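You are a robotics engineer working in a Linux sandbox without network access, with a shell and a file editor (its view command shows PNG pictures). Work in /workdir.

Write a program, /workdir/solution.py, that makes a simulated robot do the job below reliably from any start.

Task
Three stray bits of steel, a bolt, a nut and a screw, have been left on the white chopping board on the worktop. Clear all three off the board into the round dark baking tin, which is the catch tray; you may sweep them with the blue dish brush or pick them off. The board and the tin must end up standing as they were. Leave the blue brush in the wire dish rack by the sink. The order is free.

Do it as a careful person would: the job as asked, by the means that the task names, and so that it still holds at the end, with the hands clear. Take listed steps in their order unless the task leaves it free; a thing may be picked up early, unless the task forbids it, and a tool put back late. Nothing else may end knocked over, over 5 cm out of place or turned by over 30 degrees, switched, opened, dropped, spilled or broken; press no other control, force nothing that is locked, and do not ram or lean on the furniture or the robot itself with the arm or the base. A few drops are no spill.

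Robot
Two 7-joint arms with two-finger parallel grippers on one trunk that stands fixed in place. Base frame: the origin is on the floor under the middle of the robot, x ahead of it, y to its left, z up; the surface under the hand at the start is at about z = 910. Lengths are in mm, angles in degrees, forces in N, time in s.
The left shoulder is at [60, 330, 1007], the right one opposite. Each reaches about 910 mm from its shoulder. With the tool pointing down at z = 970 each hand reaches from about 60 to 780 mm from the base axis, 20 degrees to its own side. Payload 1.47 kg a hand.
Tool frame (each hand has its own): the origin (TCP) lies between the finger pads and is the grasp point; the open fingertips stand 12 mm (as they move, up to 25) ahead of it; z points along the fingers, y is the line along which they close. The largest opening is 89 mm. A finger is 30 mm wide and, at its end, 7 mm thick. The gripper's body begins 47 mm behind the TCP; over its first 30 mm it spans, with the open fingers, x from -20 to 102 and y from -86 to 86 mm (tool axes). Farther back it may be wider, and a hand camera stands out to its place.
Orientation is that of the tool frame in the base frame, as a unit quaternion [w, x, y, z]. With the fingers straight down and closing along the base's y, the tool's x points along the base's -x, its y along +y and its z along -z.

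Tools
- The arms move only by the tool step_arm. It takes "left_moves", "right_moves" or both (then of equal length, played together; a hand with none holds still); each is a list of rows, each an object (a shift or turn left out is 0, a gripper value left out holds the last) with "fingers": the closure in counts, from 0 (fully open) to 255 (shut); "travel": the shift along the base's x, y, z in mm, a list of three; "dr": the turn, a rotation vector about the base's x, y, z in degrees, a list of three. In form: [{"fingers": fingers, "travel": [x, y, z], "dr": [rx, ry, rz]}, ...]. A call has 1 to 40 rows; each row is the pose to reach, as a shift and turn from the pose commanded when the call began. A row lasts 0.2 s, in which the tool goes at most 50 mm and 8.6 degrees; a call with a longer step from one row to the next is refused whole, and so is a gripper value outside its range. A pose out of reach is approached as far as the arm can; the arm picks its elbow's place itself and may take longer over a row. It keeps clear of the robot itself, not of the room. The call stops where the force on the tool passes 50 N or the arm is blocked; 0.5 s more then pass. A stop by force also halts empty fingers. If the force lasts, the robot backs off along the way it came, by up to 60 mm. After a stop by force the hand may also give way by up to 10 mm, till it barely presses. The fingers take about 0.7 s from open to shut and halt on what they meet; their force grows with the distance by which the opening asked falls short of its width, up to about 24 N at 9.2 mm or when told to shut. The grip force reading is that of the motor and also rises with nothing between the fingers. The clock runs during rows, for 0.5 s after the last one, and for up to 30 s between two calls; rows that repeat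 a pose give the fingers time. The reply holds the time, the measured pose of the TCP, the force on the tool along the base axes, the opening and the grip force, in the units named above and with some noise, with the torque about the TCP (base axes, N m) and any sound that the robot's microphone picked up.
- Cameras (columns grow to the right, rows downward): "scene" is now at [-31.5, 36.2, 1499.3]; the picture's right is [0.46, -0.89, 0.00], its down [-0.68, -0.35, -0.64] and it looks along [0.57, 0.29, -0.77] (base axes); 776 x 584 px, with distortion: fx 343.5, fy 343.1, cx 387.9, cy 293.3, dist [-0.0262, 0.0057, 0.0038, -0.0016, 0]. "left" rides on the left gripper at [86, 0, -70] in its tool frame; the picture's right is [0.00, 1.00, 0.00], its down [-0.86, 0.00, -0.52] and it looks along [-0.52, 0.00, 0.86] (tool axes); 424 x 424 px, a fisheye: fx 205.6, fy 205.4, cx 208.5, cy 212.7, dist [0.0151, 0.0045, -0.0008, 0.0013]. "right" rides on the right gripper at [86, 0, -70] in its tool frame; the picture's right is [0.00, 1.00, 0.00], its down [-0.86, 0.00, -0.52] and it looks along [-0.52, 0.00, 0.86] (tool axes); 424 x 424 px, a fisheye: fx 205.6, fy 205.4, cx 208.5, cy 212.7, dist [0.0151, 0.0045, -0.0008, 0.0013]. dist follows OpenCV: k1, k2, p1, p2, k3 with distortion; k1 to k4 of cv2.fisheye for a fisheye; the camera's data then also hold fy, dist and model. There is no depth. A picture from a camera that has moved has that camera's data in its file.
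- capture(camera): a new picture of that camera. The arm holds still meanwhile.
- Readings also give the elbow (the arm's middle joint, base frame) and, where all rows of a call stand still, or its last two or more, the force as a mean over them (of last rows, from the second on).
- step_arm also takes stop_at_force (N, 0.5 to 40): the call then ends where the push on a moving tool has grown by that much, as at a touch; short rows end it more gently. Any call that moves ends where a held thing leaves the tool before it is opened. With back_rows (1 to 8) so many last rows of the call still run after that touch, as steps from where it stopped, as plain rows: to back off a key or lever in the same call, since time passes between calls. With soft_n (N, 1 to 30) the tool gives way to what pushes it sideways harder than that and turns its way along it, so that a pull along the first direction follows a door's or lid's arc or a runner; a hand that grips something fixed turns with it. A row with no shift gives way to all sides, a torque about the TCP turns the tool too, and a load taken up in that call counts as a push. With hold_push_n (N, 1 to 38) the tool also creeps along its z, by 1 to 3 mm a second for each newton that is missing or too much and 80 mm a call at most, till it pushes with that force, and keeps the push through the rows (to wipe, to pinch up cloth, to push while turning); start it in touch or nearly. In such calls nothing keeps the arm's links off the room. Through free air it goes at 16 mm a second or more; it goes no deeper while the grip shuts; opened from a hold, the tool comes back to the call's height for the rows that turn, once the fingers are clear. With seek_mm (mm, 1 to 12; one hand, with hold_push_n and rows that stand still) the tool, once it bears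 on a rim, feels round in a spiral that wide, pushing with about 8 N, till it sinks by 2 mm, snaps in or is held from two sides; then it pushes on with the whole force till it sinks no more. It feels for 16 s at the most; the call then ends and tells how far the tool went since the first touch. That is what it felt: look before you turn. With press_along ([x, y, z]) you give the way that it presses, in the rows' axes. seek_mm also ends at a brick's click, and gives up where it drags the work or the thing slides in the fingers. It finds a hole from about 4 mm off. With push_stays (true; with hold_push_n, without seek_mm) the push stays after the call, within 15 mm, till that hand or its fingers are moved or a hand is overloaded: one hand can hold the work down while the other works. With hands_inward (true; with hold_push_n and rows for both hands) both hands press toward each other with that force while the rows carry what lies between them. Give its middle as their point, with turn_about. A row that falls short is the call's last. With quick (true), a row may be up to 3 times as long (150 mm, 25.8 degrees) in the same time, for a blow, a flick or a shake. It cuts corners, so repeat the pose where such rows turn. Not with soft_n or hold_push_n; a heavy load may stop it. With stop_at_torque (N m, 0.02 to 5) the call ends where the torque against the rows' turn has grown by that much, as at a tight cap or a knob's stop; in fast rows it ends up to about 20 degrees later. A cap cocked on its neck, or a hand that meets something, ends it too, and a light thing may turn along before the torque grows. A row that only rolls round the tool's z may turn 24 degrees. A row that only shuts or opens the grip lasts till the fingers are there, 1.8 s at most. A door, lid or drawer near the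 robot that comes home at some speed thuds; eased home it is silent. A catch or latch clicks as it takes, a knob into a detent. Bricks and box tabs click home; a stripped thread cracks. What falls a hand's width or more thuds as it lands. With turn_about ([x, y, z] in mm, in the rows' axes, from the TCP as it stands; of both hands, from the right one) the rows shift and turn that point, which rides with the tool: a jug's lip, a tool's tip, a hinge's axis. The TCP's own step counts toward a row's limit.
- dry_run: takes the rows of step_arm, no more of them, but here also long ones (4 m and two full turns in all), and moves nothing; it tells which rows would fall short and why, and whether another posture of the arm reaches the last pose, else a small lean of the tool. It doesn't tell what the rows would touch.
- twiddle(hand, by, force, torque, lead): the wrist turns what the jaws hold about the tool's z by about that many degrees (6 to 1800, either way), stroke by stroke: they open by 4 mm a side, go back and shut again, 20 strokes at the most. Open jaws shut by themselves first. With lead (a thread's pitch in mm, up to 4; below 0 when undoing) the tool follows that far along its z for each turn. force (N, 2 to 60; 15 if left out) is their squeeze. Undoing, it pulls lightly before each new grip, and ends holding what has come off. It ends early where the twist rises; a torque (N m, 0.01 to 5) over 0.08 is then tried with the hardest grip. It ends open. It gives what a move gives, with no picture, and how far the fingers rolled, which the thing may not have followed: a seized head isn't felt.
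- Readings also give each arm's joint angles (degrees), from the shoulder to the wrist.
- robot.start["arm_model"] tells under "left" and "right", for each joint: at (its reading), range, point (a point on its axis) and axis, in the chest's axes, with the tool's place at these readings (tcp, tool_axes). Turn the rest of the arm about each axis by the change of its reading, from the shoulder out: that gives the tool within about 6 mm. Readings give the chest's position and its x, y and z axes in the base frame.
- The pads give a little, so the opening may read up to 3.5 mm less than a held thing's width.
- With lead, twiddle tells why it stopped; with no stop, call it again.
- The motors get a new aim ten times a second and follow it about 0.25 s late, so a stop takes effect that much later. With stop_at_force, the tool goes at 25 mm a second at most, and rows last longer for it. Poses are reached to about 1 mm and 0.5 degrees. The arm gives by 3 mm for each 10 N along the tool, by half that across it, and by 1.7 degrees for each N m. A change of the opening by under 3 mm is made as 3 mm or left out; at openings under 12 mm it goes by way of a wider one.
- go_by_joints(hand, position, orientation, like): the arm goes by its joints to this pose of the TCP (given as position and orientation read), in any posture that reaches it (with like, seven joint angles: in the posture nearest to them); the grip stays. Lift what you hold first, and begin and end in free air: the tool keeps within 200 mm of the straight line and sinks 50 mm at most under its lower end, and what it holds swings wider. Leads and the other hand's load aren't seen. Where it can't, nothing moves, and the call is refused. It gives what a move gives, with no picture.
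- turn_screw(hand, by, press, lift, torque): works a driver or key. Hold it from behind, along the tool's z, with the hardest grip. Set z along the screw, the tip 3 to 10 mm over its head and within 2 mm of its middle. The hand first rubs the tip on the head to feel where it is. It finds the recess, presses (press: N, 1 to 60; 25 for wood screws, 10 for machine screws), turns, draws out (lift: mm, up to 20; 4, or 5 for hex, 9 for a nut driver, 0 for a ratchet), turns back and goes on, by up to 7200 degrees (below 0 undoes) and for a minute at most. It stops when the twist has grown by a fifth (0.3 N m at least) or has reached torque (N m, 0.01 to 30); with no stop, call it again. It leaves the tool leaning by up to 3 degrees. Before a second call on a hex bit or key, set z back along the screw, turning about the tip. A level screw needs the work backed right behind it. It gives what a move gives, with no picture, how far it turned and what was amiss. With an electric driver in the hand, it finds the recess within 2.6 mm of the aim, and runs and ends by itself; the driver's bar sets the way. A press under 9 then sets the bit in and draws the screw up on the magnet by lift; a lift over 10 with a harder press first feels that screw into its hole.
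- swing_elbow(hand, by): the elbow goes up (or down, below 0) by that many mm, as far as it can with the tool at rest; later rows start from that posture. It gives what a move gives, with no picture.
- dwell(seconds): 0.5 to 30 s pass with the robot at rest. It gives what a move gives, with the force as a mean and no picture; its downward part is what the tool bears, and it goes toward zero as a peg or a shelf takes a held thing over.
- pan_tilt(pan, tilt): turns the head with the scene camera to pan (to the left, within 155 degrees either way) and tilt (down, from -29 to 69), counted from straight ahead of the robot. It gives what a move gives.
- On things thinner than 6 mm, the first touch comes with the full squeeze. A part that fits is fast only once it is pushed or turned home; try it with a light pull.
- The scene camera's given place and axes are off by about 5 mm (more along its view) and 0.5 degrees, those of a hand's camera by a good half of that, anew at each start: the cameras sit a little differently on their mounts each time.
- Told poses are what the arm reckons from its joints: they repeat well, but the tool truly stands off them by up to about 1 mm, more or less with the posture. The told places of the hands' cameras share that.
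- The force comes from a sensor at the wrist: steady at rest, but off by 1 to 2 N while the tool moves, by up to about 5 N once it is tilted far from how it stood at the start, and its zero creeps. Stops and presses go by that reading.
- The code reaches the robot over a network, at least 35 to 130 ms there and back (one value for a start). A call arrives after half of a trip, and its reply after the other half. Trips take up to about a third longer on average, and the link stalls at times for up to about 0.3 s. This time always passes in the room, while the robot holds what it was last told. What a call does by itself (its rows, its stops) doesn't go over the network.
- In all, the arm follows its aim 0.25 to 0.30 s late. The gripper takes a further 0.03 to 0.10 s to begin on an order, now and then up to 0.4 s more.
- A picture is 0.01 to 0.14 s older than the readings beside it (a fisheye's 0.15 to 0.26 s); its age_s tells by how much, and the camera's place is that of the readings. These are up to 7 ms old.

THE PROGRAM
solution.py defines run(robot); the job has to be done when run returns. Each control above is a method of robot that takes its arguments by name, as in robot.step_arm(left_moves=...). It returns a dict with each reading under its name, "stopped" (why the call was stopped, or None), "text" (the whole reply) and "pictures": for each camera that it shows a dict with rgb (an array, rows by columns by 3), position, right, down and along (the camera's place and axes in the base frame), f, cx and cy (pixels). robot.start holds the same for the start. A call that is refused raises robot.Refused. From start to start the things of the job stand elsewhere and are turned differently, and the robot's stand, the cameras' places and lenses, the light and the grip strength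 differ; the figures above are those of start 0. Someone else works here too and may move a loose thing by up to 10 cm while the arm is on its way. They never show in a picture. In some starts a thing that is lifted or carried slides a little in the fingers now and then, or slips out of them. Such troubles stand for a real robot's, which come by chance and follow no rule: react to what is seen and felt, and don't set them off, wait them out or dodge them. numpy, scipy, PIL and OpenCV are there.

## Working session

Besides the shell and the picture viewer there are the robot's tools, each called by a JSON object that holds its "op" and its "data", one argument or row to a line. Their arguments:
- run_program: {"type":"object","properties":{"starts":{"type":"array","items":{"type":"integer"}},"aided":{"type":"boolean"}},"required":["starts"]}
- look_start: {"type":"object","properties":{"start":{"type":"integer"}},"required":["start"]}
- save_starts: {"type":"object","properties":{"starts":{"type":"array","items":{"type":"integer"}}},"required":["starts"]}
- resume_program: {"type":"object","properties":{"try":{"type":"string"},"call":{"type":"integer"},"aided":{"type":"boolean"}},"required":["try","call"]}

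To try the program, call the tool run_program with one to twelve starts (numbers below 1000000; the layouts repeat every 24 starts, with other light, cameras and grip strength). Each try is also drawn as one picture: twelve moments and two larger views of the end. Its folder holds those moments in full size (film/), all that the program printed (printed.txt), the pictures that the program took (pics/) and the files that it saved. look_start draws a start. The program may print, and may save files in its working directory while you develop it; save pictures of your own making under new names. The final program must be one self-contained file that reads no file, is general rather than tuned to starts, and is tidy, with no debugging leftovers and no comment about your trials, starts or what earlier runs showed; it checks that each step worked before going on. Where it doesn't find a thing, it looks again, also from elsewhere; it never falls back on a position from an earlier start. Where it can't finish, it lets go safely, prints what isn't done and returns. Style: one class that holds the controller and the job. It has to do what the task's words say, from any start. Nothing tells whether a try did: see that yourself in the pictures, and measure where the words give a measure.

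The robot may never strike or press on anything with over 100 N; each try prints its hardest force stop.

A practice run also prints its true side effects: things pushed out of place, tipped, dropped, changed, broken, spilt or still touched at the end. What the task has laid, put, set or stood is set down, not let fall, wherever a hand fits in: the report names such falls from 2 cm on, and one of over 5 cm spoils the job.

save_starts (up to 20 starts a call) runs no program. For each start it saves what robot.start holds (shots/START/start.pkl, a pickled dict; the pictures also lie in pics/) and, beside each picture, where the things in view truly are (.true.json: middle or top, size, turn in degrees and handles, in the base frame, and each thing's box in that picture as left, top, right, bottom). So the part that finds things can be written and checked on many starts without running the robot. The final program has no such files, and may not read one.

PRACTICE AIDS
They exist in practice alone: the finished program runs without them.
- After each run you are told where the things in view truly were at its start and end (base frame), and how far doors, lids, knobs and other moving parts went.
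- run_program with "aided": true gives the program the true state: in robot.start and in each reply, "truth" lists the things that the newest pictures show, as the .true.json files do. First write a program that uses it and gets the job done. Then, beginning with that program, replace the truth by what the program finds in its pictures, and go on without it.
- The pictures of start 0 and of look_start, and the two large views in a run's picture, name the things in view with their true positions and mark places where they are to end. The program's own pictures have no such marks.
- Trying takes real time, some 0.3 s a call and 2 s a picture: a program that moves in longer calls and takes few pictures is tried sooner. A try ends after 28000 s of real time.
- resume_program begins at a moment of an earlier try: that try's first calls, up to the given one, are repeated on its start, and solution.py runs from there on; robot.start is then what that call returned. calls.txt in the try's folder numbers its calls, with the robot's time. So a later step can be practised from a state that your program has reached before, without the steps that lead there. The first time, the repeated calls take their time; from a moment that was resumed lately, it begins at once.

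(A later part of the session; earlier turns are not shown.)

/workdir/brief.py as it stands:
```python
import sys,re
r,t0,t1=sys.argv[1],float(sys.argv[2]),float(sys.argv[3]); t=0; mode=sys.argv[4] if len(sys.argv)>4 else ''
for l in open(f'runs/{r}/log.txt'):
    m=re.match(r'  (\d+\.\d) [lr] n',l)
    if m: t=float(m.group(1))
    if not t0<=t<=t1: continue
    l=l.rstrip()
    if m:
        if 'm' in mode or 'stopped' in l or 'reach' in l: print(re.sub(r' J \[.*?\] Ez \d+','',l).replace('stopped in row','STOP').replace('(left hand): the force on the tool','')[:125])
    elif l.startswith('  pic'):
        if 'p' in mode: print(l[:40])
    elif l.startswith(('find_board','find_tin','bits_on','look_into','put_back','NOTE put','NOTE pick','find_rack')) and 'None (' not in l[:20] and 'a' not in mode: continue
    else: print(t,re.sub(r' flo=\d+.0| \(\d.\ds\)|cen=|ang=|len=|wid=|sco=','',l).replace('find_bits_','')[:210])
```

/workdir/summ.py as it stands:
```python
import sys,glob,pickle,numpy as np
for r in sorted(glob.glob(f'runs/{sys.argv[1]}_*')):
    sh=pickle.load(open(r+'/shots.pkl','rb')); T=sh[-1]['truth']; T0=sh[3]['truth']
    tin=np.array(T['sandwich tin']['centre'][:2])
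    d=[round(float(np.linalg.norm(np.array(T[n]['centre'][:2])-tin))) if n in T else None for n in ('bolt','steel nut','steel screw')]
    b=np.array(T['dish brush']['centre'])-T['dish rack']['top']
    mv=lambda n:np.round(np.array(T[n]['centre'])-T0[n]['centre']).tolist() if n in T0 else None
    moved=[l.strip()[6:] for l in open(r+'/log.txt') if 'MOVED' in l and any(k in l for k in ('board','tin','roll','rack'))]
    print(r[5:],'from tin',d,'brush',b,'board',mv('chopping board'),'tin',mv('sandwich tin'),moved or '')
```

{"op": "run_program", "data": {
  "starts": [48,50,61,73,75,76,77,78,79,80],
  "aided": true
}}

```text
start 48: the program ran to its end; ended at 254 s after 179 calls; force stops 0; side effects: none; picture: runs/016_start48/film.png
truly, at the start (base frame, mm): bolt middle [500.0, 239.0, 926.0], turned -90.0 degrees; sandwich tin middle [440.0, -21.0, 933.0], turned -90.0 degrees; steel nut middle [420.0, 239.0, 924.0], turned -90.0 degrees; steel screw middle [460.0, 169.0, 925.0], turned -90.0 degrees; dish brush middle [375.0, 447.0, 930.0], turned 32.0 degrees; dish rack top [490.0, 730.0, 941.0], turned 0.0 degrees; chopping board middle [460.0, 209.0, 915.0], turned 0.0 degrees; front left burner cap middle [465.0, -270.0, 940.0], turned -90.0 degrees; dishwasher start button middle [304.0, 95.0, 794.0], slid to -0.0 (shut 0.0, open 3.0); front left pan support middle [465.0, -270.0, 938.0], turned -90.0 degrees; dishwasher programme button middle [304.0, 151.0, 794.0], slid to -0.0 (shut 0.0, open 3.0); kitchen roll middle [710.0, 405.0, 1043.0], turned -90.0 degrees
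truly, at the end (base frame, mm): bolt middle [405.0, -29.0, 919.0], turned -133.0 degrees; sandwich tin middle [440.0, -21.0, 933.0], turned -90.0 degrees; steel nut middle [451.0, -33.0, 917.0], turned 115.0 degrees; steel screw middle [451.0, 10.0, 918.0], turned -133.0 degrees; dish brush middle [482.0, 741.0, 960.0], turned 0.0 degrees; chopping board middle [460.0, 209.0, 915.0], turned 0.0 degrees; gas hob front left knob middle [360.0, -440.0, 929.0], turned to 0.0 degrees (shut 0.0, open 160.0); gas hob back left knob middle [360.0, -506.0, 929.0], turned to 0.0 degrees (shut 0.0, open 160.0); front left burner cap middle [465.0, -270.0, 940.0], turned -90.0 degrees; front left pan support middle [465.0, -270.0, 938.0], turned -90.0 degrees; kitchen roll middle [710.0, 405.0, 1043.0], turned -90.0 degrees; gas hob back right knob middle [360.0, -572.0, 929.0], turned to 0.0 degrees (shut 0.0, open 160.0); kitchen roll holder middle [725.0, 394.0, 1084.0], turned -90.0 degrees; dishwasher power button middle [304.0, 406.0, 794.0], slid to -0.0 (shut 0.0, open 3.0); gas hob front right knob middle [360.0, -638.0, 929.0], turned to 0.0 degrees (shut 0.0, open 160.0); oven temperature knob middle [295.0, -405.0, 792.0], turned to 0.0 degrees (shut 0.0, open 260.0)
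truly, parts that move: dishwasher start button slides from 0 (shut) to 3 (open) mm: -0 at the start, -0 to -0 on the way, -0 at the end; dishwasher programme button slides from 0 (shut) to 3 (open) mm: -0 at the start, -0 to -0 on the way, -0 at the end; gas hob front left knob turns from 0 (shut) to 160 (open) degrees: 0 at the start, 0 to 0 on the way, 0 at the end; gas hob back left knob turns from 0 (shut) to 160 (open) degrees: 0 at the start, 0 to 0 on the way, 0 at the end; gas hob back right knob turns from 0 (shut) to 160 (open) degrees: 0 at the start, 0 to 0 on the way, 0 at the end; gas hob front right knob turns from 0 (shut) to 160 (open) degrees: 0 at the start, 0 to 0 on the way, 0 at the end; oven temperature knob turns from 0 (shut) to 260 (open) degrees: 0 at the start, 0 to 0 on the way, 0 at the end; tap lever turns from 0 (shut) to 60 (open) degrees: -0 at the start, -0 to -0 on the way, -0 at the end
t=254.3 pics=46 minElbow=1238 in_tin=3 | refind_brush failed t=20.7 | pick_brush failed t=20.7 | STOP t=50.4 [429.  402.2 998.4] stopped in row 4 (left hand): the held thing left the tool; the commanded pose is now the  | pick_brush failed t=52.1 | STOP t=82.9 [ 426.5  399.9 1001.9] stopped in row 4 (left hand): the held thing left the tool; the commanded pose is now the  | pick_brush failed t=84.6 | STOP t=191.4 [435.4  99.4 994.6] stopped in row 4 (left hand): the held thing left the tool; the commanded pose is now the

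start 50: the program ran to its end; ended at 153 s after 109 calls; force stops 0; side effects: none; picture: runs/016_start50/film.png
truly, at the start (base frame, mm): bolt middle [527.0, 270.0, 926.0], turned -90.0 degrees; sandwich tin middle [666.0, -39.0, 933.0], turned 168.0 degrees; steel nut middle [447.0, 270.0, 924.0], turned -90.0 degrees; dish brush middle [487.0, 420.0, 930.0], turned 0.0 degrees; dish rack top [590.0, 680.0, 941.0], turned 0.0 degrees; chopping board middle [487.0, 240.0, 915.0], turned 0.0 degrees; dishwasher start button middle [404.0, 45.0, 794.0], slid to -0.0 (shut 0.0, open 3.0); dishwasher programme button middle [404.0, 101.0, 794.0], slid to -0.0 (shut 0.0, open 3.0)
truly, at the end (base frame, mm): bolt middle [639.0, -56.0, 919.0], turned -121.0 degrees; sandwich tin middle [666.0, -39.0, 933.0], turned 168.0 degrees; steel nut middle [668.0, -1.0, 917.0], turned -106.0 degrees; dish brush middle [546.0, 676.0, 960.0], turned -6.0 degrees; chopping board middle [487.0, 240.0, 915.0], turned 0.0 degrees; gas hob front left knob middle [460.0, -490.0, 929.0], turned to 0.0 degrees (shut 0.0, open 160.0); kitchen roll middle [737.0, 436.0, 1043.0], turned -90.0 degrees; gas hob back left knob middle [460.0, -556.0, 929.0], turned to 0.0 degrees (shut 0.0, open 160.0); front left burner cap middle [565.0, -320.0, 940.0], turned -90.0 degrees; front left pan support middle [565.0, -320.0, 938.0], turned -90.0 degrees; oven function knob middle [395.0, -280.0, 792.0], turned to 0.0 degrees (shut 0.0, open 180.0); kitchen roll holder middle [752.0, 425.0, 1084.0], turned -90.0 degrees; gas hob back right knob middle [460.0, -622.0, 929.0], turned to 0.0 degrees (shut 0.0, open 160.0); oven temperature knob middle [395.0, -455.0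, 792.0], turned to 0.0 degrees (shut 0.0, open 260.0); dishwasher programme button middle [404.0, 101.0, 794.0], slid to -0.0 (shut 0.0, open 3.0)
truly, parts that move: dishwasher start button slides from 0 (shut) to 3 (open) mm: -0 at the start, -0 to -0 on the way, -0 at the end; dishwasher programme button slides from 0 (shut) to 3 (open) mm: -0 at the start, -0 to -0 on the way, -0 at the end; gas hob front left knob turns from 0 (shut) to 160 (open) degrees: 0 at the start, 0 to 0 on the way, 0 at the end; gas hob back left knob turns from 0 (shut) to 160 (open) degrees: 0 at the start, 0 to 0 on the way, 0 at the end; oven function knob turns from 0 (shut) to 180 (open) degrees: 0 at the start, 0 to 0 on the way, 0 at the end; gas hob back right knob turns from 0 (shut) to 160 (open) degrees: 0 at the start, 0 to 0 on the way, 0 at the end; oven temperature knob turns from 0 (shut) to 260 (open) degrees: 0 at the start, 0 to 0 on the way, 0 at the end; tap lever turns from 0 (shut) to 60 (open) degrees: -0 at the start, -0 to -0 on the way, -0 at the end
t=152.7 pics=30 minElbow=1171 in_tin=3 | STOP t=38.4 [ 590.4  694.6 1059.2] stopped in row 2 (left hand): the held thing left the tool; the commanded pose is now the  | find_tin failed t=86.4 | find_tin failed t=114.1

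start 61: the program ran to its end; ended at 149 s after 104 calls; force stops 0; side effects: none; picture: runs/016_start61/film.png
truly, at the start (base frame, mm): bolt middle [500.0, 223.0, 926.0], turned -90.0 degrees; sandwich tin middle [538.0, -43.0, 933.0], turned -104.0 degrees; steel nut middle [420.0, 223.0, 924.0], turned -90.0 degrees; steel screw middle [460.0, 153.0, 925.0], turned -90.0 degrees; dish brush middle [401.0, 452.0, 930.0], turned 7.0 degrees; dish rack top [490.0, 680.0, 941.0], turned 0.0 degrees; chopping board middle [460.0, 193.0, 915.0], turned 0.0 degrees; dishwasher start button middle [304.0, 45.0, 794.0], slid to -0.0 (shut 0.0, open 3.0); dishwasher programme button middle [304.0, 101.0, 794.0], slid to -0.0 (shut 0.0, open 3.0); front left burner cap middle [465.0, -320.0, 940.0], turned -90.0 degrees
truly, at the end (base frame, mm): bolt middle [506.0, -55.0, 919.0], turned -128.0 degrees; sandwich tin middle [538.0, -43.0, 933.0], turned -104.0 degrees; steel nut middle [534.0, -7.0, 917.0], turned -106.0 degrees; steel screw middle [551.0, -61.0, 918.0], turned -129.0 degrees; dish brush middle [489.0, 689.0, 961.0], turned 2.0 degrees; chopping board middle [460.0, 193.0, 915.0], turned 0.0 degrees; gas hob front left knob middle [360.0, -490.0, 929.0], turned to 0.0 degrees (shut 0.0, open 160.0); kitchen roll middle [710.0, 389.0, 1043.0], turned -90.0 degrees; front left burner cap middle [465.0, -320.0, 940.0], turned -90.0 degrees; front left pan support middle [465.0, -320.0, 938.0], turned -90.0 degrees; gas hob back left knob middle [360.0, -556.0, 929.0], turned to 0.0 degrees (shut 0.0, open 160.0); kitchen roll holder middle [725.0, 378.0, 1084.0], turned -90.0 degrees; dishwasher power button middle [304.0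, 356.0, 794.0], slid to -0.0 (shut 0.0, open 3.0); gas hob back right knob middle [360.0, -622.0, 929.0], turned to 0.0 degrees (shut 0.0, open 160.0); oven function knob middle [295.0, -280.0, 792.0], turned to 0.0 degrees (shut 0.0, open 180.0); oven temperature knob middle [295.0, -455.0, 792.0], turned to 0.0 degrees (shut 0.0, open 260.0)
truly, parts that move: dishwasher start button slides from 0 (shut) to 3 (open) mm: -0 at the start, -0 to -0 on the way, -0 at the end; dishwasher programme button slides from 0 (shut) to 3 (open) mm: -0 at the start, -0 to -0 on the way, -0 at the end; gas hob front left knob turns from 0 (shut) to 160 (open) degrees: 0 at the start, 0 to 0 on the way, 0 at the end; gas hob back left knob turns from 0 (shut) to 160 (open) degrees: 0 at the start, 0 to 0 on the way, 0 at the end; gas hob back right knob turns from 0 (shut) to 160 (open) degrees: 0 at the start, 0 to 0 on the way, 0 at the end; oven function knob turns from 0 (shut) to 180 (open) degrees: 0 at the start, 0 to 0 on the way, 0 at the end; oven temperature knob turns from 0 (shut) to 260 (open) degrees: 0 at the start, 0 to 0 on the way, 0 at the end; gas hob front right knob turns from 0 (shut) to 160 (open) degrees: 0 at the start, 0 to 0 on the way, 0 at the end
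t=149.3 pics=27 minElbow=1215 in_tin=3

start 73: the program ran to its end; ended at 168 s after 116 calls; force stops 0; side effects: none; picture: runs/016_start73/film.png
truly, at the start (base frame, mm): bolt middle [600.0, 254.0, 926.0], turned -90.0 degrees; sandwich tin middle [475.0, -7.0, 933.0], turned 6.0 degrees; steel nut middle [520.0, 254.0, 924.0], turned -90.0 degrees; steel screw middle [560.0, 184.0, 925.0], turned -90.0 degrees; dish brush middle [545.0, 424.0, 930.0], turned -151.0 degrees; dish rack top [590.0, 730.0, 941.0], turned 0.0 degrees; dishwasher power button middle [404.0, 406.0, 794.0], slid to -0.0 (shut 0.0, open 3.0); chopping board middle [560.0, 224.0, 915.0], turned 0.0 degrees; dishwasher start button middle [404.0, 95.0, 794.0], slid to -0.0 (shut 0.0, open 3.0); dish rack middle [581.0, 794.0, 973.0], turned 0.0 degrees; dishwasher programme button middle [404.0, 151.0, 794.0], slid to -0.0 (shut 0.0, open 3.0); kitchen roll middle [810.0, 420.0, 1043.0], turned -90.0 degrees
truly, at the end (base frame, mm): bolt middle [438.0, -16.0, 919.0], turned -129.0 degrees; sandwich tin middle [475.0, -7.0, 933.0], turned 6.0 degrees; steel nut middle [476.0, 33.0, 917.0], turned -107.0 degrees; steel screw middle [496.0, -23.0, 918.0], turned -129.0 degrees; dish brush middle [593.0, 738.0, 961.0], turned -179.0 degrees; chopping board middle [560.0, 224.0, 915.0], turned 0.0 degrees; gas hob front left knob middle [460.0, -440.0, 929.0], turned to 0.0 degrees (shut 0.0, open 160.0); dishwasher power button middle [404.0, 406.0, 794.0], slid to -0.0 (shut 0.0, open 3.0); gas hob back left knob middle [460.0, -506.0, 929.0], turned to 0.0 degrees (shut 0.0, open 160.0); dishwasher programme button middle [404.0, 151.0, 794.0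], slid to -0.0 (shut 0.0, open 3.0); gas hob back right knob middle [460.0, -572.0, 929.0], turned to 0.0 degrees (shut 0.0, open 160.0); front left burner cap middle [565.0, -270.0, 940.0], turned -90.0 degrees; front left pan support middle [565.0, -270.0, 938.0], turned -90.0 degrees; kitchen roll middle [810.0, 420.0, 1043.0], turned -90.0 degrees; dishwasher start button middle [404.0, 95.0, 794.0], slid to -0.0 (shut 0.0, open 3.0); oven temperature knob middle [395.0, -405.0, 792.0], turned to 0.0 degrees (shut 0.0, open 260.0)
truly, parts that move: dishwasher power button slides from 0 (shut) to 3 (open) mm: -0 at the start, -0 to -0 on the way, -0 at the end; dishwasher start button slides from 0 (shut) to 3 (open) mm: -0 at the start, -0 to -0 on the way, -0 at the end; dishwasher programme button slides from 0 (shut) to 3 (open) mm: -0 at the start, -0 to -0 on the way, -0 at the end; gas hob front left knob turns from 0 (shut) to 160 (open) degrees: 0 at the start, 0 to 0 on the way, 0 at the end; gas hob back left knob turns from 0 (shut) to 160 (open) degrees: 0 at the start, 0 to 0 on the way, 0 at the end; gas hob back right knob turns from 0 (shut) to 160 (open) degrees: 0 at the start, 0 to 0 on the way, 0 at the end; oven temperature knob turns from 0 (shut) to 260 (open) degrees: 0 at the start, 0 to 0 on the way, 0 at the end; gas hob front right knob turns from 0 (shut) to 160 (open) degrees: 0 at the start, 0 to 0 on the way, 0 at the end
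t=168.3 pics=30 minElbow=1207 in_tin=3 | pick_bit failed t=108.8

start 75: the program ran to its end; ended at 176 s after 119 calls; force stops 0; side effects: none; picture: runs/016_start75/film.png
truly, at the start (base frame, mm): bolt middle [657.0, 270.0, 926.0], turned -90.0 degrees; sandwich tin middle [534.0, -29.0, 933.0], turned 156.0 degrees; steel nut middle [577.0, 270.0, 924.0], turned -90.0 degrees; dish brush middle [656.0, 442.0, 930.0], turned 0.0 degrees; chopping board middle [617.0, 240.0, 915.0], turned 0.0 degrees; dishwasher start button middle [404.0, 45.0, 794.0], slid to -0.0 (shut 0.0, open 3.0)
truly, at the end (base frame, mm): bolt middle [499.0, -44.0, 919.0], turned -127.0 degrees; sandwich tin middle [534.0, -29.0, 933.0], turned 156.0 degrees; steel nut middle [534.0, 13.0, 917.0], turned -119.0 degrees; steel screw middle [553.0, -40.0, 918.0], turned -127.0 degrees; dish brush middle [582.0, 692.0, 960.0], turned -1.0 degrees; chopping board middle [617.0, 240.0, 915.0], turned 0.0 degrees; dishwasher power button middle [404.0, 356.0, 794.0], slid to -0.0 (shut 0.0, open 3.0); gas hob front left knob middle [460.0, -490.0, 929.0], turned to 0.0 degrees (shut 0.0, open 160.0); gas hob back left knob middle [460.0, -556.0, 929.0], turned to 0.0 degrees (shut 0.0, open 160.0); front left burner cap middle [565.0, -320.0, 940.0], turned -90.0 degrees; front left pan support middle [565.0, -320.0, 938.0], turned -90.0 degrees; dishwasher programme button middle [404.0, 101.0, 794.0], slid to -0.0 (shut 0.0, open 3.0); gas hob back right knob middle [460.0, -622.0, 929.0], turned to 0.0 degrees (shut 0.0, open 160.0)
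truly, parts that move: dishwasher start button slides from 0 (shut) to 3 (open) mm: -0 at the start, -0 to -0 on the way, -0 at the end; gas hob front left knob turns from 0 (shut) to 160 (open) degrees: 0 at the start, 0 to 0 on the way, 0 at the end; gas hob back left knob turns from 0 (shut) to 160 (open) degrees: 0 at the start, 0 to 0 on the way, 0 at the end; gas hob back right knob turns from 0 (shut) to 160 (open) degrees: 0 at the start, 0 to 0 on the way, 0 at the end; tap lever turns from 0 (shut) to 60 (open) degrees: -0 at the start, -0 to -0 on the way, -0 at the end; tap spout turns from 0 (shut) to 100 (open) degrees: 0 at the start, 0 to 0 on the way, 0 at the end; dishwasher programme button slides from 0 (shut) to 3 (open) mm: -0 at the start, -0 to -0 on the way, -0 at the end; third second corner socket switch turns from -7 (shut) to 7 (open) degrees: 7 at the start, 7 to 7 on the way, 7 at the end
t=175.6 pics=32 minElbow=1210 in_tin=3 | refind_brush failed t=20.6 | pick_brush failed t=20.6

start 76: the program ran to its end; ended at 217 s after 157 calls; force stops 0; side effects: none; picture: runs/016_start76/film.png
truly, at the start (base frame, mm): bolt middle [485.0, 270.0, 926.0], turned -90.0 degrees; sandwich tin middle [546.0, -39.0, 933.0], turned 65.0 degrees; steel nut middle [405.0, 270.0, 924.0], turned -90.0 degrees; steel screw middle [445.0, 200.0, 925.0], turned -90.0 degrees; dish brush middle [474.0, 446.0, 930.0], turned 161.0 degrees; dish rack top [540.0, 680.0, 941.0], turned 0.0 degrees; chopping board middle [445.0, 240.0, 915.0], turned 0.0 degrees; dishwasher start button middle [354.0, 45.0, 794.0], slid to -0.0 (shut 0.0, open 3.0); dishwasher programme button middle [354.0, 101.0, 794.0], slid to -0.0 (shut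 0.0, open 3.0); kitchen roll middle [695.0, 436.0, 1043.0], turned -90.0 degrees; dishwasher power button middle [354.0, 356.0, 794.0], slid to -0.0 (shut 0.0, open 3.0)
truly, at the end (base frame, mm): bolt middle [507.0, -48.0, 919.0], turned -127.0 degrees; sandwich tin middle [546.0, -39.0, 933.0], turned 65.0 degrees; steel nut middle [540.0, 5.0, 921.0], turned -93.0 degrees; steel screw middle [565.0, -51.0, 918.0], turned 53.0 degrees; dish brush middle [549.0, 687.0, 961.0], turned -180.0 degrees; chopping board middle [451.0, 244.0, 915.0], turned 0.0 degrees; gas hob front left knob middle [410.0, -490.0, 929.0], turned to 0.0 degrees (shut 0.0, open 160.0); front left burner cap middle [515.0, -320.0, 940.0], turned -90.0 degrees; kitchen roll middle [695.0, 436.0, 1043.0], turned -90.0 degrees; front left pan support middle [515.0, -320.0, 938.0], turned -90.0 degrees; gas hob back left knob middle [410.0, -556.0, 929.0], turned to 0.0 degrees (shut 0.0, open 160.0); dishwasher power button middle [354.0, 356.0, 794.0], slid to -0.0 (shut 0.0, open 3.0); kitchen roll holder middle [710.0, 425.0, 1084.0], turned -90.0 degrees; oven function knob middle [345.0, -280.0, 792.0], turned to 0.0 degrees (shut 0.0, open 180.0); oven temperature knob middle [345.0, -455.0, 792.0], turned to 0.0 degrees (shut 0.0, open 260.0); gas hob front right knob middle [410.0, -688.0, 929.0], turned to 0.0 degrees (shut 0.0, open 160.0)
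truly, parts that move: dishwasher start button slides from 0 (shut) to 3 (open) mm: -0 at the start, -0 to -0 on the way, -0 at the end; dishwasher programme button slides from 0 (shut) to 3 (open) mm: -0 at the start, -0 to -0 on the way, -0 at the end; dishwasher power button slides from 0 (shut) to 3 (open) mm: -0 at the start, -0 to -0 on the way, -0 at the end; gas hob front left knob turns from 0 (shut) to 160 (open) degrees: 0 at the start, 0 to 0 on the way, 0 at the end; gas hob back left knob turns from 0 (shut) to 160 (open) degrees: 0 at the start, 0 to 0 on the way, 0 at the end; oven function knob turns from 0 (shut) to 180 (open) degrees: 0 at the start, 0 to 0 on the way, 0 at the end; gas hob back right knob turns from 0 (shut) to 160 (open) degrees: 0 at the start, 0 to 0 on the way, 0 at the end; oven temperature knob turns from 0 (shut) to 260 (open) degrees: 0 at the start, 0 to 0 on the way, 0 at the end
t=216.6 pics=42 minElbow=1223 in_tin=3 | STOP t=106.5 [464.4 157.8 996.3] stopped in row 4 (left hand): the held thing left the tool; the commanded pose is now the  | pick_bit failed t=116.3 | STOP t=159.0 [498.1  86.5 995.3] stopped in row 4 (left hand): the held thing left the tool; the commanded pose is now the  | STOP t=178.2 [496.3 205.7 995.5] stopped in row 3 (left hand): the held thing left the tool; the commanded pose is now the

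start 77: the program ran to its end; ended at 158 s after 104 calls; force stops 0; side effects: none; picture: runs/016_start77/film.png
truly, at the start (base frame, mm): bolt middle [478.0, 270.0, 926.0], turned -90.0 degrees; sandwich tin middle [518.0, -1.0, 933.0], turned -170.0 degrees; steel nut middle [398.0, 270.0, 924.0], turned -90.0 degrees; steel screw middle [438.0, 200.0, 925.0], turned -90.0 degrees; dish brush middle [438.0, 420.0, 930.0], turned 0.0 degrees; dish rack top [540.0, 680.0, 941.0], turned 0.0 degrees; chopping board middle [438.0, 240.0, 915.0], turned 0.0 degrees; kitchen roll middle [688.0, 436.0, 1043.0], turned -90.0 degrees; dishwasher start button middle [354.0, 45.0, 794.0], slid to -0.0 (shut 0.0, open 3.0); dishwasher programme button middle [354.0, 101.0, 794.0], slid to -0.0 (shut 0.0, open 3.0); dish rack middle [531.0, 744.0, 973.0], turned 0.0 degrees; kitchen roll holder middle [703.0, 425.0, 1084.0], turned -90.0 degrees
truly, at the end (base frame, mm): bolt middle [482.0, -14.0, 919.0], turned -126.0 degrees; sandwich tin middle [518.0, -1.0, 933.0], turned -170.0 degrees; steel nut middle [518.0, 41.0, 917.0], turned -114.0 degrees; steel screw middle [537.0, -13.0, 918.0], turned -126.0 degrees; dish brush middle [525.0, 691.0, 960.0], turned 0.0 degrees; chopping board middle [438.0, 240.0, 915.0], turned 0.0 degrees; kitchen roll middle [688.0, 436.0, 1043.0], turned -90.0 degrees; gas hob front left knob middle [410.0, -490.0, 929.0], turned to 0.0 degrees (shut 0.0, open 160.0); front left burner cap middle [515.0, -320.0, 940.0], turned -90.0 degrees; front left pan support middle [515.0, -320.0, 938.0], turned -90.0 degrees; kitchen roll holder middle [703.0, 425.0, 1084.0], turned -90.0 degrees; gas hob back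 left knob middle [410.0, -556.0, 929.0], turned to 0.0 degrees (shut 0.0, open 160.0); gas hob back right knob middle [410.0, -622.0, 929.0], turned to 0.0 degrees (shut 0.0, open 160.0); oven function knob middle [345.0, -280.0, 792.0], turned to 0.0 degrees (shut 0.0, open 180.0); dishwasher programme button middle [354.0, 101.0, 794.0], slid to -0.0 (shut 0.0, open 3.0); oven temperature knob middle [345.0, -455.0, 792.0], turned to 0.0 degrees (shut 0.0, open 260.0)
truly, parts that move: dishwasher start button slides from 0 (shut) to 3 (open) mm: -0 at the start, -0 to -0 on the way, -0 at the end; dishwasher programme button slides from 0 (shut) to 3 (open) mm: -0 at the start, -0 to -0 on the way, -0 at the end; gas hob front left knob turns from 0 (shut) to 160 (open) degrees: 0 at the start, 0 to 0 on the way, 0 at the end; gas hob back left knob turns from 0 (shut) to 160 (open) degrees: 0 at the start, 0 to 0 on the way, 0 at the end; gas hob back right knob turns from 0 (shut) to 160 (open) degrees: 0 at the start, 0 to 0 on the way, 0 at the end; oven function knob turns from 0 (shut) to 180 (open) degrees: 0 at the start, 0 to 0 on the way, 0 at the end; tap lever turns from 0 (shut) to 60 (open) degrees: -0 at the start, -0 to -0 on the way, -0 at the end; oven temperature knob turns from 0 (shut) to 260 (open) degrees: 0 at the start, 0 to 0 on the way, 0 at the end
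t=158.3 pics=27 minElbow=1236 in_tin=3

start 78: the program ran to its end; ended at 201 s after 127 calls; force stops 0; side effects: none; picture: runs/016_start78/film.png
truly, at the start (base frame, mm): bolt middle [493.0, 270.0, 926.0], turned -90.0 degrees; sandwich tin middle [596.0, 3.0, 933.0], turned -13.0 degrees; steel nut middle [413.0, 270.0, 924.0], turned -90.0 degrees; steel screw middle [453.0, 200.0, 925.0], turned -90.0 degrees; dish brush middle [430.0, 450.0, 930.0], turned -157.0 degrees; chopping board middle [453.0, 240.0, 915.0], turned 0.0 degrees; dishwasher start button middle [354.0, 45.0, 794.0], slid to -0.0 (shut 0.0, open 3.0); dishwasher programme button middle [354.0, 101.0, 794.0], slid to -0.0 (shut 0.0, open 3.0)
truly, at the end (base frame, mm): bolt middle [562.0, -13.0, 919.0], turned -121.0 degrees; sandwich tin middle [596.0, 3.0, 933.0], turned -14.0 degrees; steel nut middle [589.0, 42.0, 917.0], turned -111.0 degrees; dish brush middle [549.0, 687.0, 961.0], turned 180.0 degrees; chopping board middle [453.0, 240.0, 915.0], turned 0.0 degrees; gas hob front left knob middle [410.0, -490.0, 929.0], turned to 0.0 degrees (shut 0.0, open 160.0); kitchen roll middle [703.0, 436.0, 1043.0], turned -90.0 degrees; front left burner cap middle [515.0, -320.0, 940.0], turned -90.0 degrees; front left pan support middle [515.0, -320.0, 938.0], turned -90.0 degrees; gas hob back left knob middle [410.0, -556.0, 929.0], turned to 0.0 degrees (shut 0.0, open 160.0); dishwasher power button middle [354.0, 356.0, 794.0], slid to -0.0 (shut 0.0, open 3.0); kitchen roll holder middle [718.0, 425.0, 1084.0], turned -90.0 degrees; gas hob back right knob middle [410.0, -622.0, 929.0], turned to 0.0 degrees (shut 0.0, open 160.0);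 oven function knob middle [345.0, -280.0, 792.0], turned to 0.0 degrees (shut 0.0, open 180.0); oven temperature knob middle [345.0, -455.0, 792.0], turned to 0.0 degrees (shut 0.0, open 260.0); dishwasher programme button middle [354.0, 101.0, 794.0], slid to -0.0 (shut 0.0, open 3.0)
truly, parts that move: dishwasher start button slides from 0 (shut) to 3 (open) mm: -0 at the start, -0 to -0 on the way, -0 at the end; dishwasher programme button slides from 0 (shut) to 3 (open) mm: -0 at the start, -0 to -0 on the way, -0 at the end; gas hob front left knob turns from 0 (shut) to 160 (open) degrees: 0 at the start, 0 to 0 on the way, 0 at the end; gas hob back left knob turns from 0 (shut) to 160 (open) degrees: 0 at the start, 0 to 0 on the way, 0 at the end; gas hob back right knob turns from 0 (shut) to 160 (open) degrees: 0 at the start, 0 to 0 on the way, 0 at the end; oven function knob turns from 0 (shut) to 180 (open) degrees: 0 at the start, 0 to 0 on the way, 0 at the end; oven temperature knob turns from 0 (shut) to 260 (open) degrees: 0 at the start, 0 to 0 on the way, 0 at the end; gas hob front right knob turns from 0 (shut) to 160 (open) degrees: 0 at the start, 0 to 0 on the way, 0 at the end
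t=200.5 pics=32 minElbow=1204 in_tin=3 | STOP t=36.0 [ 422.8  448.7 1002.2] stopped in row 1 (left hand): the held thing left the tool; the commanded pose is now the  | pick_brush failed t=37.9

start 79: the program ran to its end; ended at 158 s after 104 calls; force stops 0; side effects: none; picture: runs/016_start79/film.png
truly, at the start (base frame, mm): bolt middle [600.0, 260.0, 926.0], turned -90.0 degrees; sandwich tin middle [514.0, 0.0, 933.0], turned -178.0 degrees; steel nut middle [520.0, 260.0, 924.0], turned -90.0 degrees; steel screw middle [560.0, 190.0, 925.0], turned -90.0 degrees; dish brush middle [497.0, 463.0, 930.0], turned 53.0 degrees; dish rack top [590.0, 730.0, 941.0], turned 0.0 degrees; dishwasher start button middle [404.0, 95.0, 794.0], slid to -0.0 (shut 0.0, open 3.0); dishwasher programme button middle [404.0, 151.0, 794.0], slid to -0.0 (shut 0.0, open 3.0); chopping board middle [560.0, 230.0, 915.0], turned 0.0 degrees; dishwasher power button middle [404.0, 406.0, 794.0], slid to -0.0 (shut 0.0, open 3.0); front left burner cap middle [565.0, -270.0, 940.0], turned -90.0 degrees; front left pan support middle [565.0, -270.0, 938.0], turned -90.0 degrees; oven function knob middle [395.0, -230.0, 792.0], turned to 0.0 degrees (shut 0.0, open 180.0)
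truly, at the end (base frame, mm): bolt middle [477.0, -9.0, 919.0], turned -126.0 degrees; sandwich tin middle [514.0, 0.0, 933.0], turned -178.0 degrees; steel nut middle [510.0, 39.0, 917.0], turned -115.0 degrees; steel screw middle [529.0, -15.0, 918.0], turned -126.0 degrees; dish brush middle [585.0, 741.0, 960.0], turned 0.0 degrees; chopping board middle [560.0, 230.0, 915.0], turned 0.0 degrees; gas hob front left knob middle [460.0, -440.0, 929.0], turned to 0.0 degrees (shut 0.0, open 160.0); gas hob back left knob middle [460.0, -506.0, 929.0], turned to 0.0 degrees (shut 0.0, open 160.0); gas hob back right knob middle [460.0, -572.0, 929.0], turned to 0.0 degrees (shut 0.0, open 160.0); front left burner cap middle [565.0, -270.0, 940.0], turned -90.0 degrees; dishwasher power button middle [404.0, 406.0, 794.0], slid to -0.0 (shut 0.0, open 3.0); front left pan support middle [565.0, -270.0, 938.0], turned -90.0 degrees; oven temperature knob middle [395.0, -405.0, 792.0], turned to 0.0 degrees (shut 0.0, open 260.0); oven function knob middle [395.0, -230.0, 792.0], turned to 0.0 degrees (shut 0.0, open 180.0); dishwasher programme button middle [404.0, 151.0, 794.0], slid to -0.0 (shut 0.0, open 3.0); kitchen roll middle [810.0, 426.0, 1043.0], turned -90.0 degrees
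truly, parts that move: dishwasher start button slides from 0 (shut) to 3 (open) mm: -0 at the start, -0 to -0 on the way, -0 at the end; dishwasher programme button slides from 0 (shut) to 3 (open) mm: -0 at the start, -0 to -0 on the way, -0 at the end; dishwasher power button slides from 0 (shut) to 3 (open) mm: -0 at the start, -0 to -0 on the way, -0 at the end; oven function knob turns from 0 (shut) to 180 (open) degrees: 0 at the start, 0 to 0 on the way, 0 at the end; gas hob front left knob turns from 0 (shut) to 160 (open) degrees: 0 at the start, 0 to 0 on the way, 0 at the end; gas hob back left knob turns from 0 (shut) to 160 (open) degrees: 0 at the start, 0 to 0 on the way, 0 at the end; gas hob back right knob turns from 0 (shut) to 160 (open) degrees: 0 at the start, 0 to 0 on the way, 0 at the end; oven temperature knob turns from 0 (shut) to 260 (open) degrees: 0 at the start, 0 to 0 on the way, 0 at the end
t=157.8 pics=27 minElbow=1210 in_tin=3

start 80: the program ran to its end; ended at 162 s after 104 calls; force stops 0; side effects: none; picture: runs/016_start80/film.png
truly, at the start (base frame, mm): bolt middle [445.0, 320.0, 926.0], turned -90.0 degrees; sandwich tin middle [420.0, 41.0, 933.0], turned -166.0 degrees; steel nut middle [365.0, 320.0, 924.0], turned -90.0 degrees; steel screw middle [405.0, 250.0, 925.0], turned -90.0 degrees; dish brush middle [431.0, 478.0, 930.0], turned -23.0 degrees; dish rack top [490.0, 730.0, 941.0], turned 0.0 degrees; chopping board middle [405.0, 290.0, 915.0], turned 0.0 degrees; front left burner cap middle [465.0, -270.0, 940.0], turned -90.0 degrees; front left pan support middle [465.0, -270.0, 938.0], turned -90.0 degrees; dishwasher start button middle [304.0, 95.0, 794.0], slid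 to -0.0 (shut 0.0, open 3.0); kitchen roll middle [655.0, 486.0, 1043.0], turned -90.0 degrees; dish rack middle [480.0, 794.0, 973.0], turned 0.0 degrees; kitchen roll holder middle [670.0, 475.0, 1084.0], turned -90.0 degrees; oven function knob middle [295.0, -230.0, 792.0], turned to 0.0 degrees (shut 0.0, open 180.0)
truly, at the end (base frame, mm): bolt middle [381.0, 30.0, 919.0], turned -129.0 degrees; sandwich tin middle [420.0, 41.0, 933.0], turned -166.0 degrees; steel nut middle [425.0, 82.0, 917.0], turned -127.0 degrees; steel screw middle [441.0, 27.0, 918.0], turned -128.0 degrees; dish brush middle [475.0, 745.0, 960.0], turned -1.0 degrees; chopping board middle [405.0, 290.0, 915.0], turned 0.0 degrees; gas hob front left knob middle [360.0, -440.0, 929.0], turned to 0.0 degrees (shut 0.0, open 160.0); gas hob back left knob middle [360.0, -506.0, 929.0], turned to 0.0 degrees (shut 0.0, open 160.0); front left burner cap middle [465.0, -270.0, 940.0], turned -90.0 degrees; front left pan support middle [465.0, -270.0, 938.0], turned -90.0 degrees; kitchen roll middle [655.0, 486.0, 1043.0], turned -90.0 degrees; gas hob back right knob middle [360.0, -572.0, 929.0], turned to 0.0 degrees (shut 0.0, open 160.0); kitchen roll holder middle [670.0, 475.0, 1084.0], turned -90.0 degrees; oven temperature knob middle [295.0, -405.0, 792.0], turned to 0.0 degrees (shut 0.0, open 260.0); gas hob front right knob middle [360.0, -638.0, 929.0], turned to 0.0 degrees (shut 0.0, open 160.0); oven function knob middle [295.0, -230.0, 792.0], turned to 0.0 degrees (shut 0.0, open 180.0)
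truly, parts that move: dishwasher start button slides from 0 (shut) to 3 (open) mm: -0 at the start, -0 to -0 on the way, -0 at the end; oven function knob turns from 0 (shut) to 180 (open) degrees: 0 at the start, 0 to 0 on the way, 0 at the end; gas hob front left knob turns from 0 (shut) to 160 (open) degrees: 0 at the start, 0 to 0 on the way, 0 at the end; gas hob back left knob turns from 0 (shut) to 160 (open) degrees: 0 at the start, 0 to 0 on the way, 0 at the end; gas hob back right knob turns from 0 (shut) to 160 (open) degrees: 0 at the start, 0 to 0 on the way, 0 at the end; oven temperature knob turns from 0 (shut) to 260 (open) degrees: 0 at the start, 0 to 0 on the way, 0 at the end; tap lever turns from 0 (shut) to 60 (open) degrees: -0 at the start, -0 to -0 on the way, -0 at the end; gas hob front right knob turns from 0 (shut) to 160 (open) degrees: 0 at the start, 0 to 0 on the way, 0 at the end
t=162.1 pics=27 minElbow=1223 in_tin=3
```

```bash
cd /workdir && python3 summ.py 016; echo; python3 brief.py 016_start48 14 125 | cut -c1-150; echo ...; python3 brief.py 016_start48 185 260 | cut -c1-200
```

```text
016_start48 from tin [36, 16, 33] brush [-8. 11. 19.] board [0.0, 0.0, 0.0] tin [0.0, 0.0, 0.0] 
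016_start50 from tin [32, 38, 30] brush [-44.  -4.  19.] board [0.0, 0.0, 0.0] tin [0.0, 0.0, 0.0] 
016_start61 from tin [34, 36, 22] brush [-1.  9. 20.] board [0.0, 0.0, 0.0] tin [0.0, 0.0, 0.0] 
016_start73 from tin [38, 40, 26] brush [ 3.  8. 20.] board [0.0, 0.0, 0.0] tin [0.0, 0.0, 0.0] 
016_start75 from tin [38, 42, 22] brush [-8. 12. 19.] board [0.0, 0.0, 0.0] tin [0.0, 0.0, 0.0] 
016_start76 from tin [40, 44, 22] brush [ 9.  7. 20.] board [6.0, 4.0, 0.0] tin [0.0, 0.0, 0.0] ['chopping board [445.0, 240.0, 915.0] [451.0, 244.0, 915.0] 0.0 0']
016_start77 from tin [38, 42, 22] brush [-15.  11.  19.] board [0.0, 0.0, 0.0] tin [0.0, 0.0, 0.0] 
016_start78 from tin [38, 40, 22] brush [ 9.  7. 20.] board [0.0, 0.0, 0.0] tin [0.0, 0.0, 0.0] 
016_start79 from tin [38, 39, 21] brush [-5. 11. 19.] board [0.0, 0.0, 0.0] tin [0.0, 0.0, 0.0] 
016_start80 from tin [41, 41, 25] brush [-15.  15.  19.] board [0.0, 0.0, 0.0] tin [0.0, 0.0, 0.0] 

20.7    MOVED dish brush [375.0, 447.0, 930.0] [419.0, 398.0, 930.0] 27.0 4
20.7 refind_brush -> None
20.7 NOTE refind_brush failed t=20.7
20.7 pick_brush -> False
27.5 find_brush -> None
32.9 find_brush -> {[418.5 397.6] hei=932.4 -152.8 slo=0.00 mis=14.2}
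32.9 lies_in_rack -> False
32.9 cramped -> False
40.4 refind_brush -> {[429.1 402.5] -153.7 216.4 40.3 hei=932.4 slo=0.00}
40.4 cramped -> False
  47.8 l n18 [429.6, 403.0, 932.9] F [0.1, 0.0, 0.4] w 50.9 0.0 STOP 13  changed by as much as was asked; the commanded pose 
47.8 lower -> 932.9
49.1 grip -> True
  50.4 l n4 [429.0, 402.2, 998.4] F [0.0, 0.1, 0.1] w 0.0 22.6 STOP 4 (left hand): the held thing left the tool; the commande
50.4 NOTE STOP t=50.4 [429.  402.2 998.4] stopped in row 4 (left hand): the held thing left the tool; the commanded pose is now the
52.1 pick_brush -> False
58.0    MOVED dish brush [419.0, 398.0, 930.0] [416.0, 396.0, 930.0] 27.0 0
59.6 find_brush -> None
65.1 find_brush -> {[416.  395.2] hei=931.7 -153.6 slo=0.00 mis=14.7}
65.1 lies_in_rack -> False
65.1 cramped -> False
72.5 refind_brush -> {[426.6 400.5] -154.4 213.9 41.0 hei=931.7 slo=0.00}
72.5 cramped -> False
  79.9 l n18 [426.4, 400.0, 932.8] F [0.3, 0.1, 0.2] w 50.9 0.0 STOP 13  changed by as much as was asked; the commanded pose 
79.9 lower -> 932.8
81.3 grip -> True
  82.9 l n4 [426.5, 399.9, 1001.9] F [0.1, 0.4, -0.2] w 0.0 20.6 STOP 4 (left hand): the held thing left the tool; the comman
82.9 NOTE STOP t=82.9 [ 426.5  399.9 1001.9] stopped in row 4 (left hand): the held thing left the tool; the commanded pose is now the
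84.6 pick_brush -> False
90.0    MOVED dish brush [416.0, 396.0, 930.0] [394.0, 390.0, 930.0] 26.0 4
91.5 find_brush -> None
96.7 find_brush -> {[391.9 387.7] hei=929.9 -153.8 slo=0.00 mis=11.9}
96.7 lies_in_rack -> False
96.7 cramped -> False
105.1 refind_brush -> {[403.6 393.5] -154.8 215.8 41.1 hei=929.9 slo=0.00}
105.1 cramped -> False
  112.2 l n19 [403.0, 393.4, 933.0] F [-0.3, 0.4, 0.2] w 50.9 0.0 STOP 12  changed by as much as was asked; the commanded pos
112.2 lower -> 933.0
113.6 grip -> True
114.9 pick_brush -> True
...
  187.4 l n11 [422.0, 238.3, 945.6] F [0.3, 0.0, 0.2] w 35.8 0.0 STOP 7  changed by as much as was asked; the commanded pose 
187.4 lower -> 945.6
188.8 grip -> True
190.0 pick_bit -> True
  191.4 l n6 [435.4, 99.4, 994.6] F [0.1, 0.1, -0.7] w 0.0 23.1 STOP 4 (left hand): the held thing left the tool; the command
191.4 NOTE STOP t=191.4 [435.4  99.4 994.6] stopped in row 4 (left hand): the held thing left the tool; the commanded pose is now the
193.2 put_back -> None
193.2 put_in_tin -> False
194.6    MOVED steel nut [420.0, 239.0, 924.0] [431.0, 168.0, 924.0] -77.0 0
194.6 in_tin -> [{[402.8 -27.2] 136.0 32.7 6.4 127.9}]
198.0 on_board -> [{[449.9 169.3] -177.8 50.1 18.6 139.7}]
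201.0 on_board -> [{[449.1 168.3] 179.3 49.9 15.0 156.0}]
  206.7 l n10 [448.8, 168.4, 945.6] F [-0.3, -0.1, 0.4] w 35.5 0.0 STOP 7  changed by as much as was asked; the commanded pos
206.7 lower -> 945.6
208.1 grip -> True
209.2 pick_bit -> True
211.0    MOVED steel nut [431.0, 168.0, 924.0] [408.0, 171.0, 924.0] 136.0 0
211.0    MOVED steel screw [460.0, 169.0, 925.0] [451.0, 11.0, 973.0] -133.0 1
  215.6 l n11 [443.4, 17.9, 939.4] F [0.4, 0.2, 0.2] w 7.0 27.6 STOP 7  changed by as much as was asked; the commanded pose n
215.6 lower -> 939.4
217.8 put_in_tin -> True
219.2    MOVED steel screw [451.0, 11.0, 973.0] [451.0, 10.0, 918.0] -133.0 0
219.2 in_tin -> [{[448.9  11.8] 137.6 31.3 5.6 149.1}, {[402.4 -28.1] 132.7 33.2 7.8 135.9}]
222.5 on_board -> [{[411.6 172.7] -144.4 17.8 18.9 84.6}]
225.6 on_board -> [{[411.4 171.6] 178.0 20.8 19.2 94.5}]
  231.6 l n11 [411.4, 172.1, 945.0] F [-0.3, 0.4, 0.2] w 41.3 0.1 STOP 8  changed by as much as was asked; the commanded pose
231.6 lower -> 945.0
232.9 grip -> True
234.1 pick_bit -> True
236.1    MOVED steel nut [408.0, 171.0, 924.0] [451.0, -33.0, 972.0] 115.0 0
  240.9 l n11 [452.8, -34.1, 939.1] F [0.1, 0.0, 0.3] w 14.1 27.5 STOP 8  changed by as much as was asked; the commanded pose
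240.9 lower -> 939.1
243.0 put_in_tin -> True
244.4    MOVED steel nut [451.0, -33.0, 972.0] [451.0, -33.0, 917.0] 115.0 0
244.4 in_tin -> [{[450.5 -33. ] 59.3 15.3 15.1 171.3}, {[449.9  10.8] 137.4 31.3 5.7 149.9}, {[403.2 -27.8] 133.3 32.4 8.3 123.1}]
248.6 on_board -> []
248.6 clear_board -> True (10.4s)
```

```bash
cd /workdir && python3 brief.py 016_start76 95 220 | cut -c1-200; echo; python3 brief.py 016_start78 25 80 | cut -c1-150
```

```text
97.0 on_board -> [{[408.1 269.4] 179.1 17.8 18.0 66.3}, {[443.2 200.7] 179.7 32.3 13.0 62.7}]
  102.7 l n11 [407.1, 269.2, 945.0] F [0.2, 0.3, 0.3] w 38.5 0.1 STOP 7  changed by as much as was asked; the commanded pose 
102.7 lower -> 945.0
104.1 grip -> True
105.3 pick_bit -> True
  106.5 l n8 [464.4, 157.8, 996.3] F [0.1, -0.2, 0.4] w 0.0 20.2 STOP 4 (left hand): the held thing left the tool; the comman
106.5 NOTE STOP t=106.5 [464.4 157.8 996.3] stopped in row 4 (left hand): the held thing left the tool; the commanded pose is now the
108.4 put_back -> None
108.4 put_in_tin -> False
109.8    MOVED steel nut [405.0, 270.0, 924.0] [433.0, 218.0, 928.0] -118.0 90
109.8 in_tin -> [{[505.9 -46.8] 142.0 32.0 7.3 237.5}]
113.2 on_board -> [{[438.9 207.3] 132.6 39.4 27.4 132.6}]
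116.3 on_board -> [{[434.3 219. ] 159.4 23.3 17.0 83.4}, {[444.7 199.6] 178.1 33.4 11.6 64.5}]
116.3 pick_bit -> False
119.7 on_board -> [{[439.4 207.4] 135.1 39.6 27.9 136.7}]
122.8 on_board -> [{[436.6 209.3] 120.6 41.7 28.2 130.3}]
  128.8 l n10 [436.1, 209.2, 943.5] F [-0.1, 0.1, 0.6] w 49.6 0.0 STOP 7  changed by as much as was asked; the commanded pose
128.8 lower -> 943.5
130.2 grip -> True
131.3 pick_bit -> True
133.2    MOVED steel nut [433.0, 218.0, 928.0] [539.0, 4.0, 977.0] -94.0 90
133.2    MOVED steel screw [445.0, 200.0, 925.0] [452.0, 194.0, 925.0] 25.0 90
133.2    MOVED chopping board [445.0, 240.0, 915.0] [451.0, 244.0, 915.0] 0.0 0
  137.8 l n10 [546.5, -1.6, 938.9] F [0.1, 0.1, 0.8] w 14.8 28.0 STOP 7  changed by as much as was asked; the commanded pose 
137.8 lower -> 938.9
139.9 put_in_tin -> True
141.3    MOVED steel nut [539.0, 4.0, 977.0] [540.0, 5.0, 921.0] -93.0 90
141.3 in_tin -> [{[505.7 -46.4] 141.7 31.6 6.8 226.1}, {[538.5   6. ] 89.2 16.0 8.9 80.7}]
145.0 on_board -> [{[450.7 195.6] 150.4 33.2 13.8 54.8}]
148.6 on_board -> [{[449.3 195.7] 153.6 32.1 12.1 51.7}]
  155.2 l n11 [449.4, 195.6, 945.3] F [0.0, 0.2, 0.9] w 34.0 0.0 STOP 8  changed by as much as was asked; the commanded pose 
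155.2 lower -> 945.3
156.6 grip -> True
157.7 pick_bit -> True
  159.0 l n7 [498.1, 86.5, 995.3] F [0.1, 0.0, 0.2] w 0.0 22.8 STOP 4 (left hand): the held thing left the tool; the commande
159.0 NOTE STOP t=159.0 [498.1  86.5 995.3] stopped in row 4 (left hand): the held thing left the tool; the commanded pose is now the
160.8 put_back -> None
160.8 put_in_tin -> False
162.1    MOVED steel screw [452.0, 194.0, 925.0] [497.0, 204.0, 925.0] 32.0 135
162.1 in_tin -> [{[505.6 -46.7] 142.1 32.2 7.2 220.5}, {[538.4   6. ] 89.6 16.0 9.1 92.7}]
165.9 on_board -> [{[496.3 205.4] 126.5 34.1 14.2 57.1}]
169.3 on_board -> [{[496.4 205.5] 119.2 31.7 12.0 63.6}]
  175.1 l n10 [496.7, 205.5, 945.3] F [0.3, 0.1, 0.4] w 34.4 0.0 STOP 7  changed by as much as was asked; the commanded pose 
175.1 lower -> 945.3
176.9 grip -> True
  178.2 l n3 [496.3, 205.7, 995.5] F [0.3, 0.1, 0.2] w 0.0 22.7 STOP 3 (left hand): the held thing left the tool; the command
178.2 NOTE STOP t=178.2 [496.3 205.7 995.5] stopped in row 3 (left hand): the held thing left the tool; the commanded pose is now the
178.2 pick_bit -> True
180.0 put_back -> None
180.0 put_in_tin -> False
181.7    MOVED steel screw [497.0, 204.0, 925.0] [496.0, 200.0, 925.0] 31.0 180
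181.7 in_tin -> [{[506.9 -46.6] 142.5 31.8 8.6 197.2}, {[539.9   5.5] 87.4 15.2 8.3 97.2}]
185.3 on_board -> [{[494.9 202.5] 122.3 32.0 14.3 59.5}]
188.9 on_board -> [{[495.9 201.7] 118.8 32.7 7.9 61.2}]
  194.7 l n10 [495.9, 202.2, 945.3] F [0.3, 0.5, 0.9] w 34.0 0.2 STOP 7  changed by as much as was asked; the commanded pose 
194.7 lower -> 945.3
196.1 grip -> True
197.2 pick_bit -> True
199.2    MOVED steel screw [496.0, 200.0, 925.0] [565.0, -51.0, 974.0] 53.0 180
  204.0 l n10 [562.4, -50.1, 938.9] F [0.0, 0.3, 0.7] w 7.0 27.9 STOP 8  changed by as much as was asked; the commanded pose 
204.0 lower -> 938.9
206.1 put_in_tin -> True
207.5    MOVED steel screw [565.0, -51.0, 974.0] [565.0, -51.0, 918.0] 53.0 180
207.5 in_tin -> [{[505.6 -46.4] 141.3 32.6 8.3 250.4}, {[563.  -50.7] 142.9 29.4 5.3 134.7}, {[538.3   6.2] 85.7 16.1 8.9 102.4}]
211.0 on_board -> []
211.0 clear_board -> True (15.4s)

  32.5 l n19 [422.9, 449.8, 933.2] F [-0.1, 0.0, 0.6] w 50.8 0.1 STOP 12  changed by as much as was asked; the commanded pose
32.5 lower -> 933.2
34.0 grip -> True
  36.0 l n3 [422.8, 448.7, 1002.2] F [-0.2, 0.2, 0.3] w 0.0 21.6 STOP 1 (left hand): the held thing left the tool; the comman
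36.0 NOTE STOP t=36.0 [ 422.8  448.7 1002.2] stopped in row 1 (left hand): the held thing left the tool; the commanded pose is now the
37.9 pick_brush -> False
43.8    MOVED dish brush [430.0, 450.0, 930.0] [441.0, 450.0, 930.0] -159.0 4
45.4 find_brush -> None
51.2 find_brush -> {[447.7 453.8] hei=928.1 -158.1 slo=0.00 mis=9.3}
51.2 lies_in_rack -> False
51.2 cramped -> False
59.2 refind_brush -> {[432.9 449.1] -158.8 258.0 37.4 hei=928.1 slo=0.00}
59.2 cramped -> False
  66.5 l n19 [432.7, 448.4, 933.2] F [-0.1, -0.1, 1.0] w 50.8 0.2 STOP 11  changed by as much as was asked; the commanded pos
66.5 lower -> 933.2
68.0 grip -> True
69.5 pick_brush -> True
```

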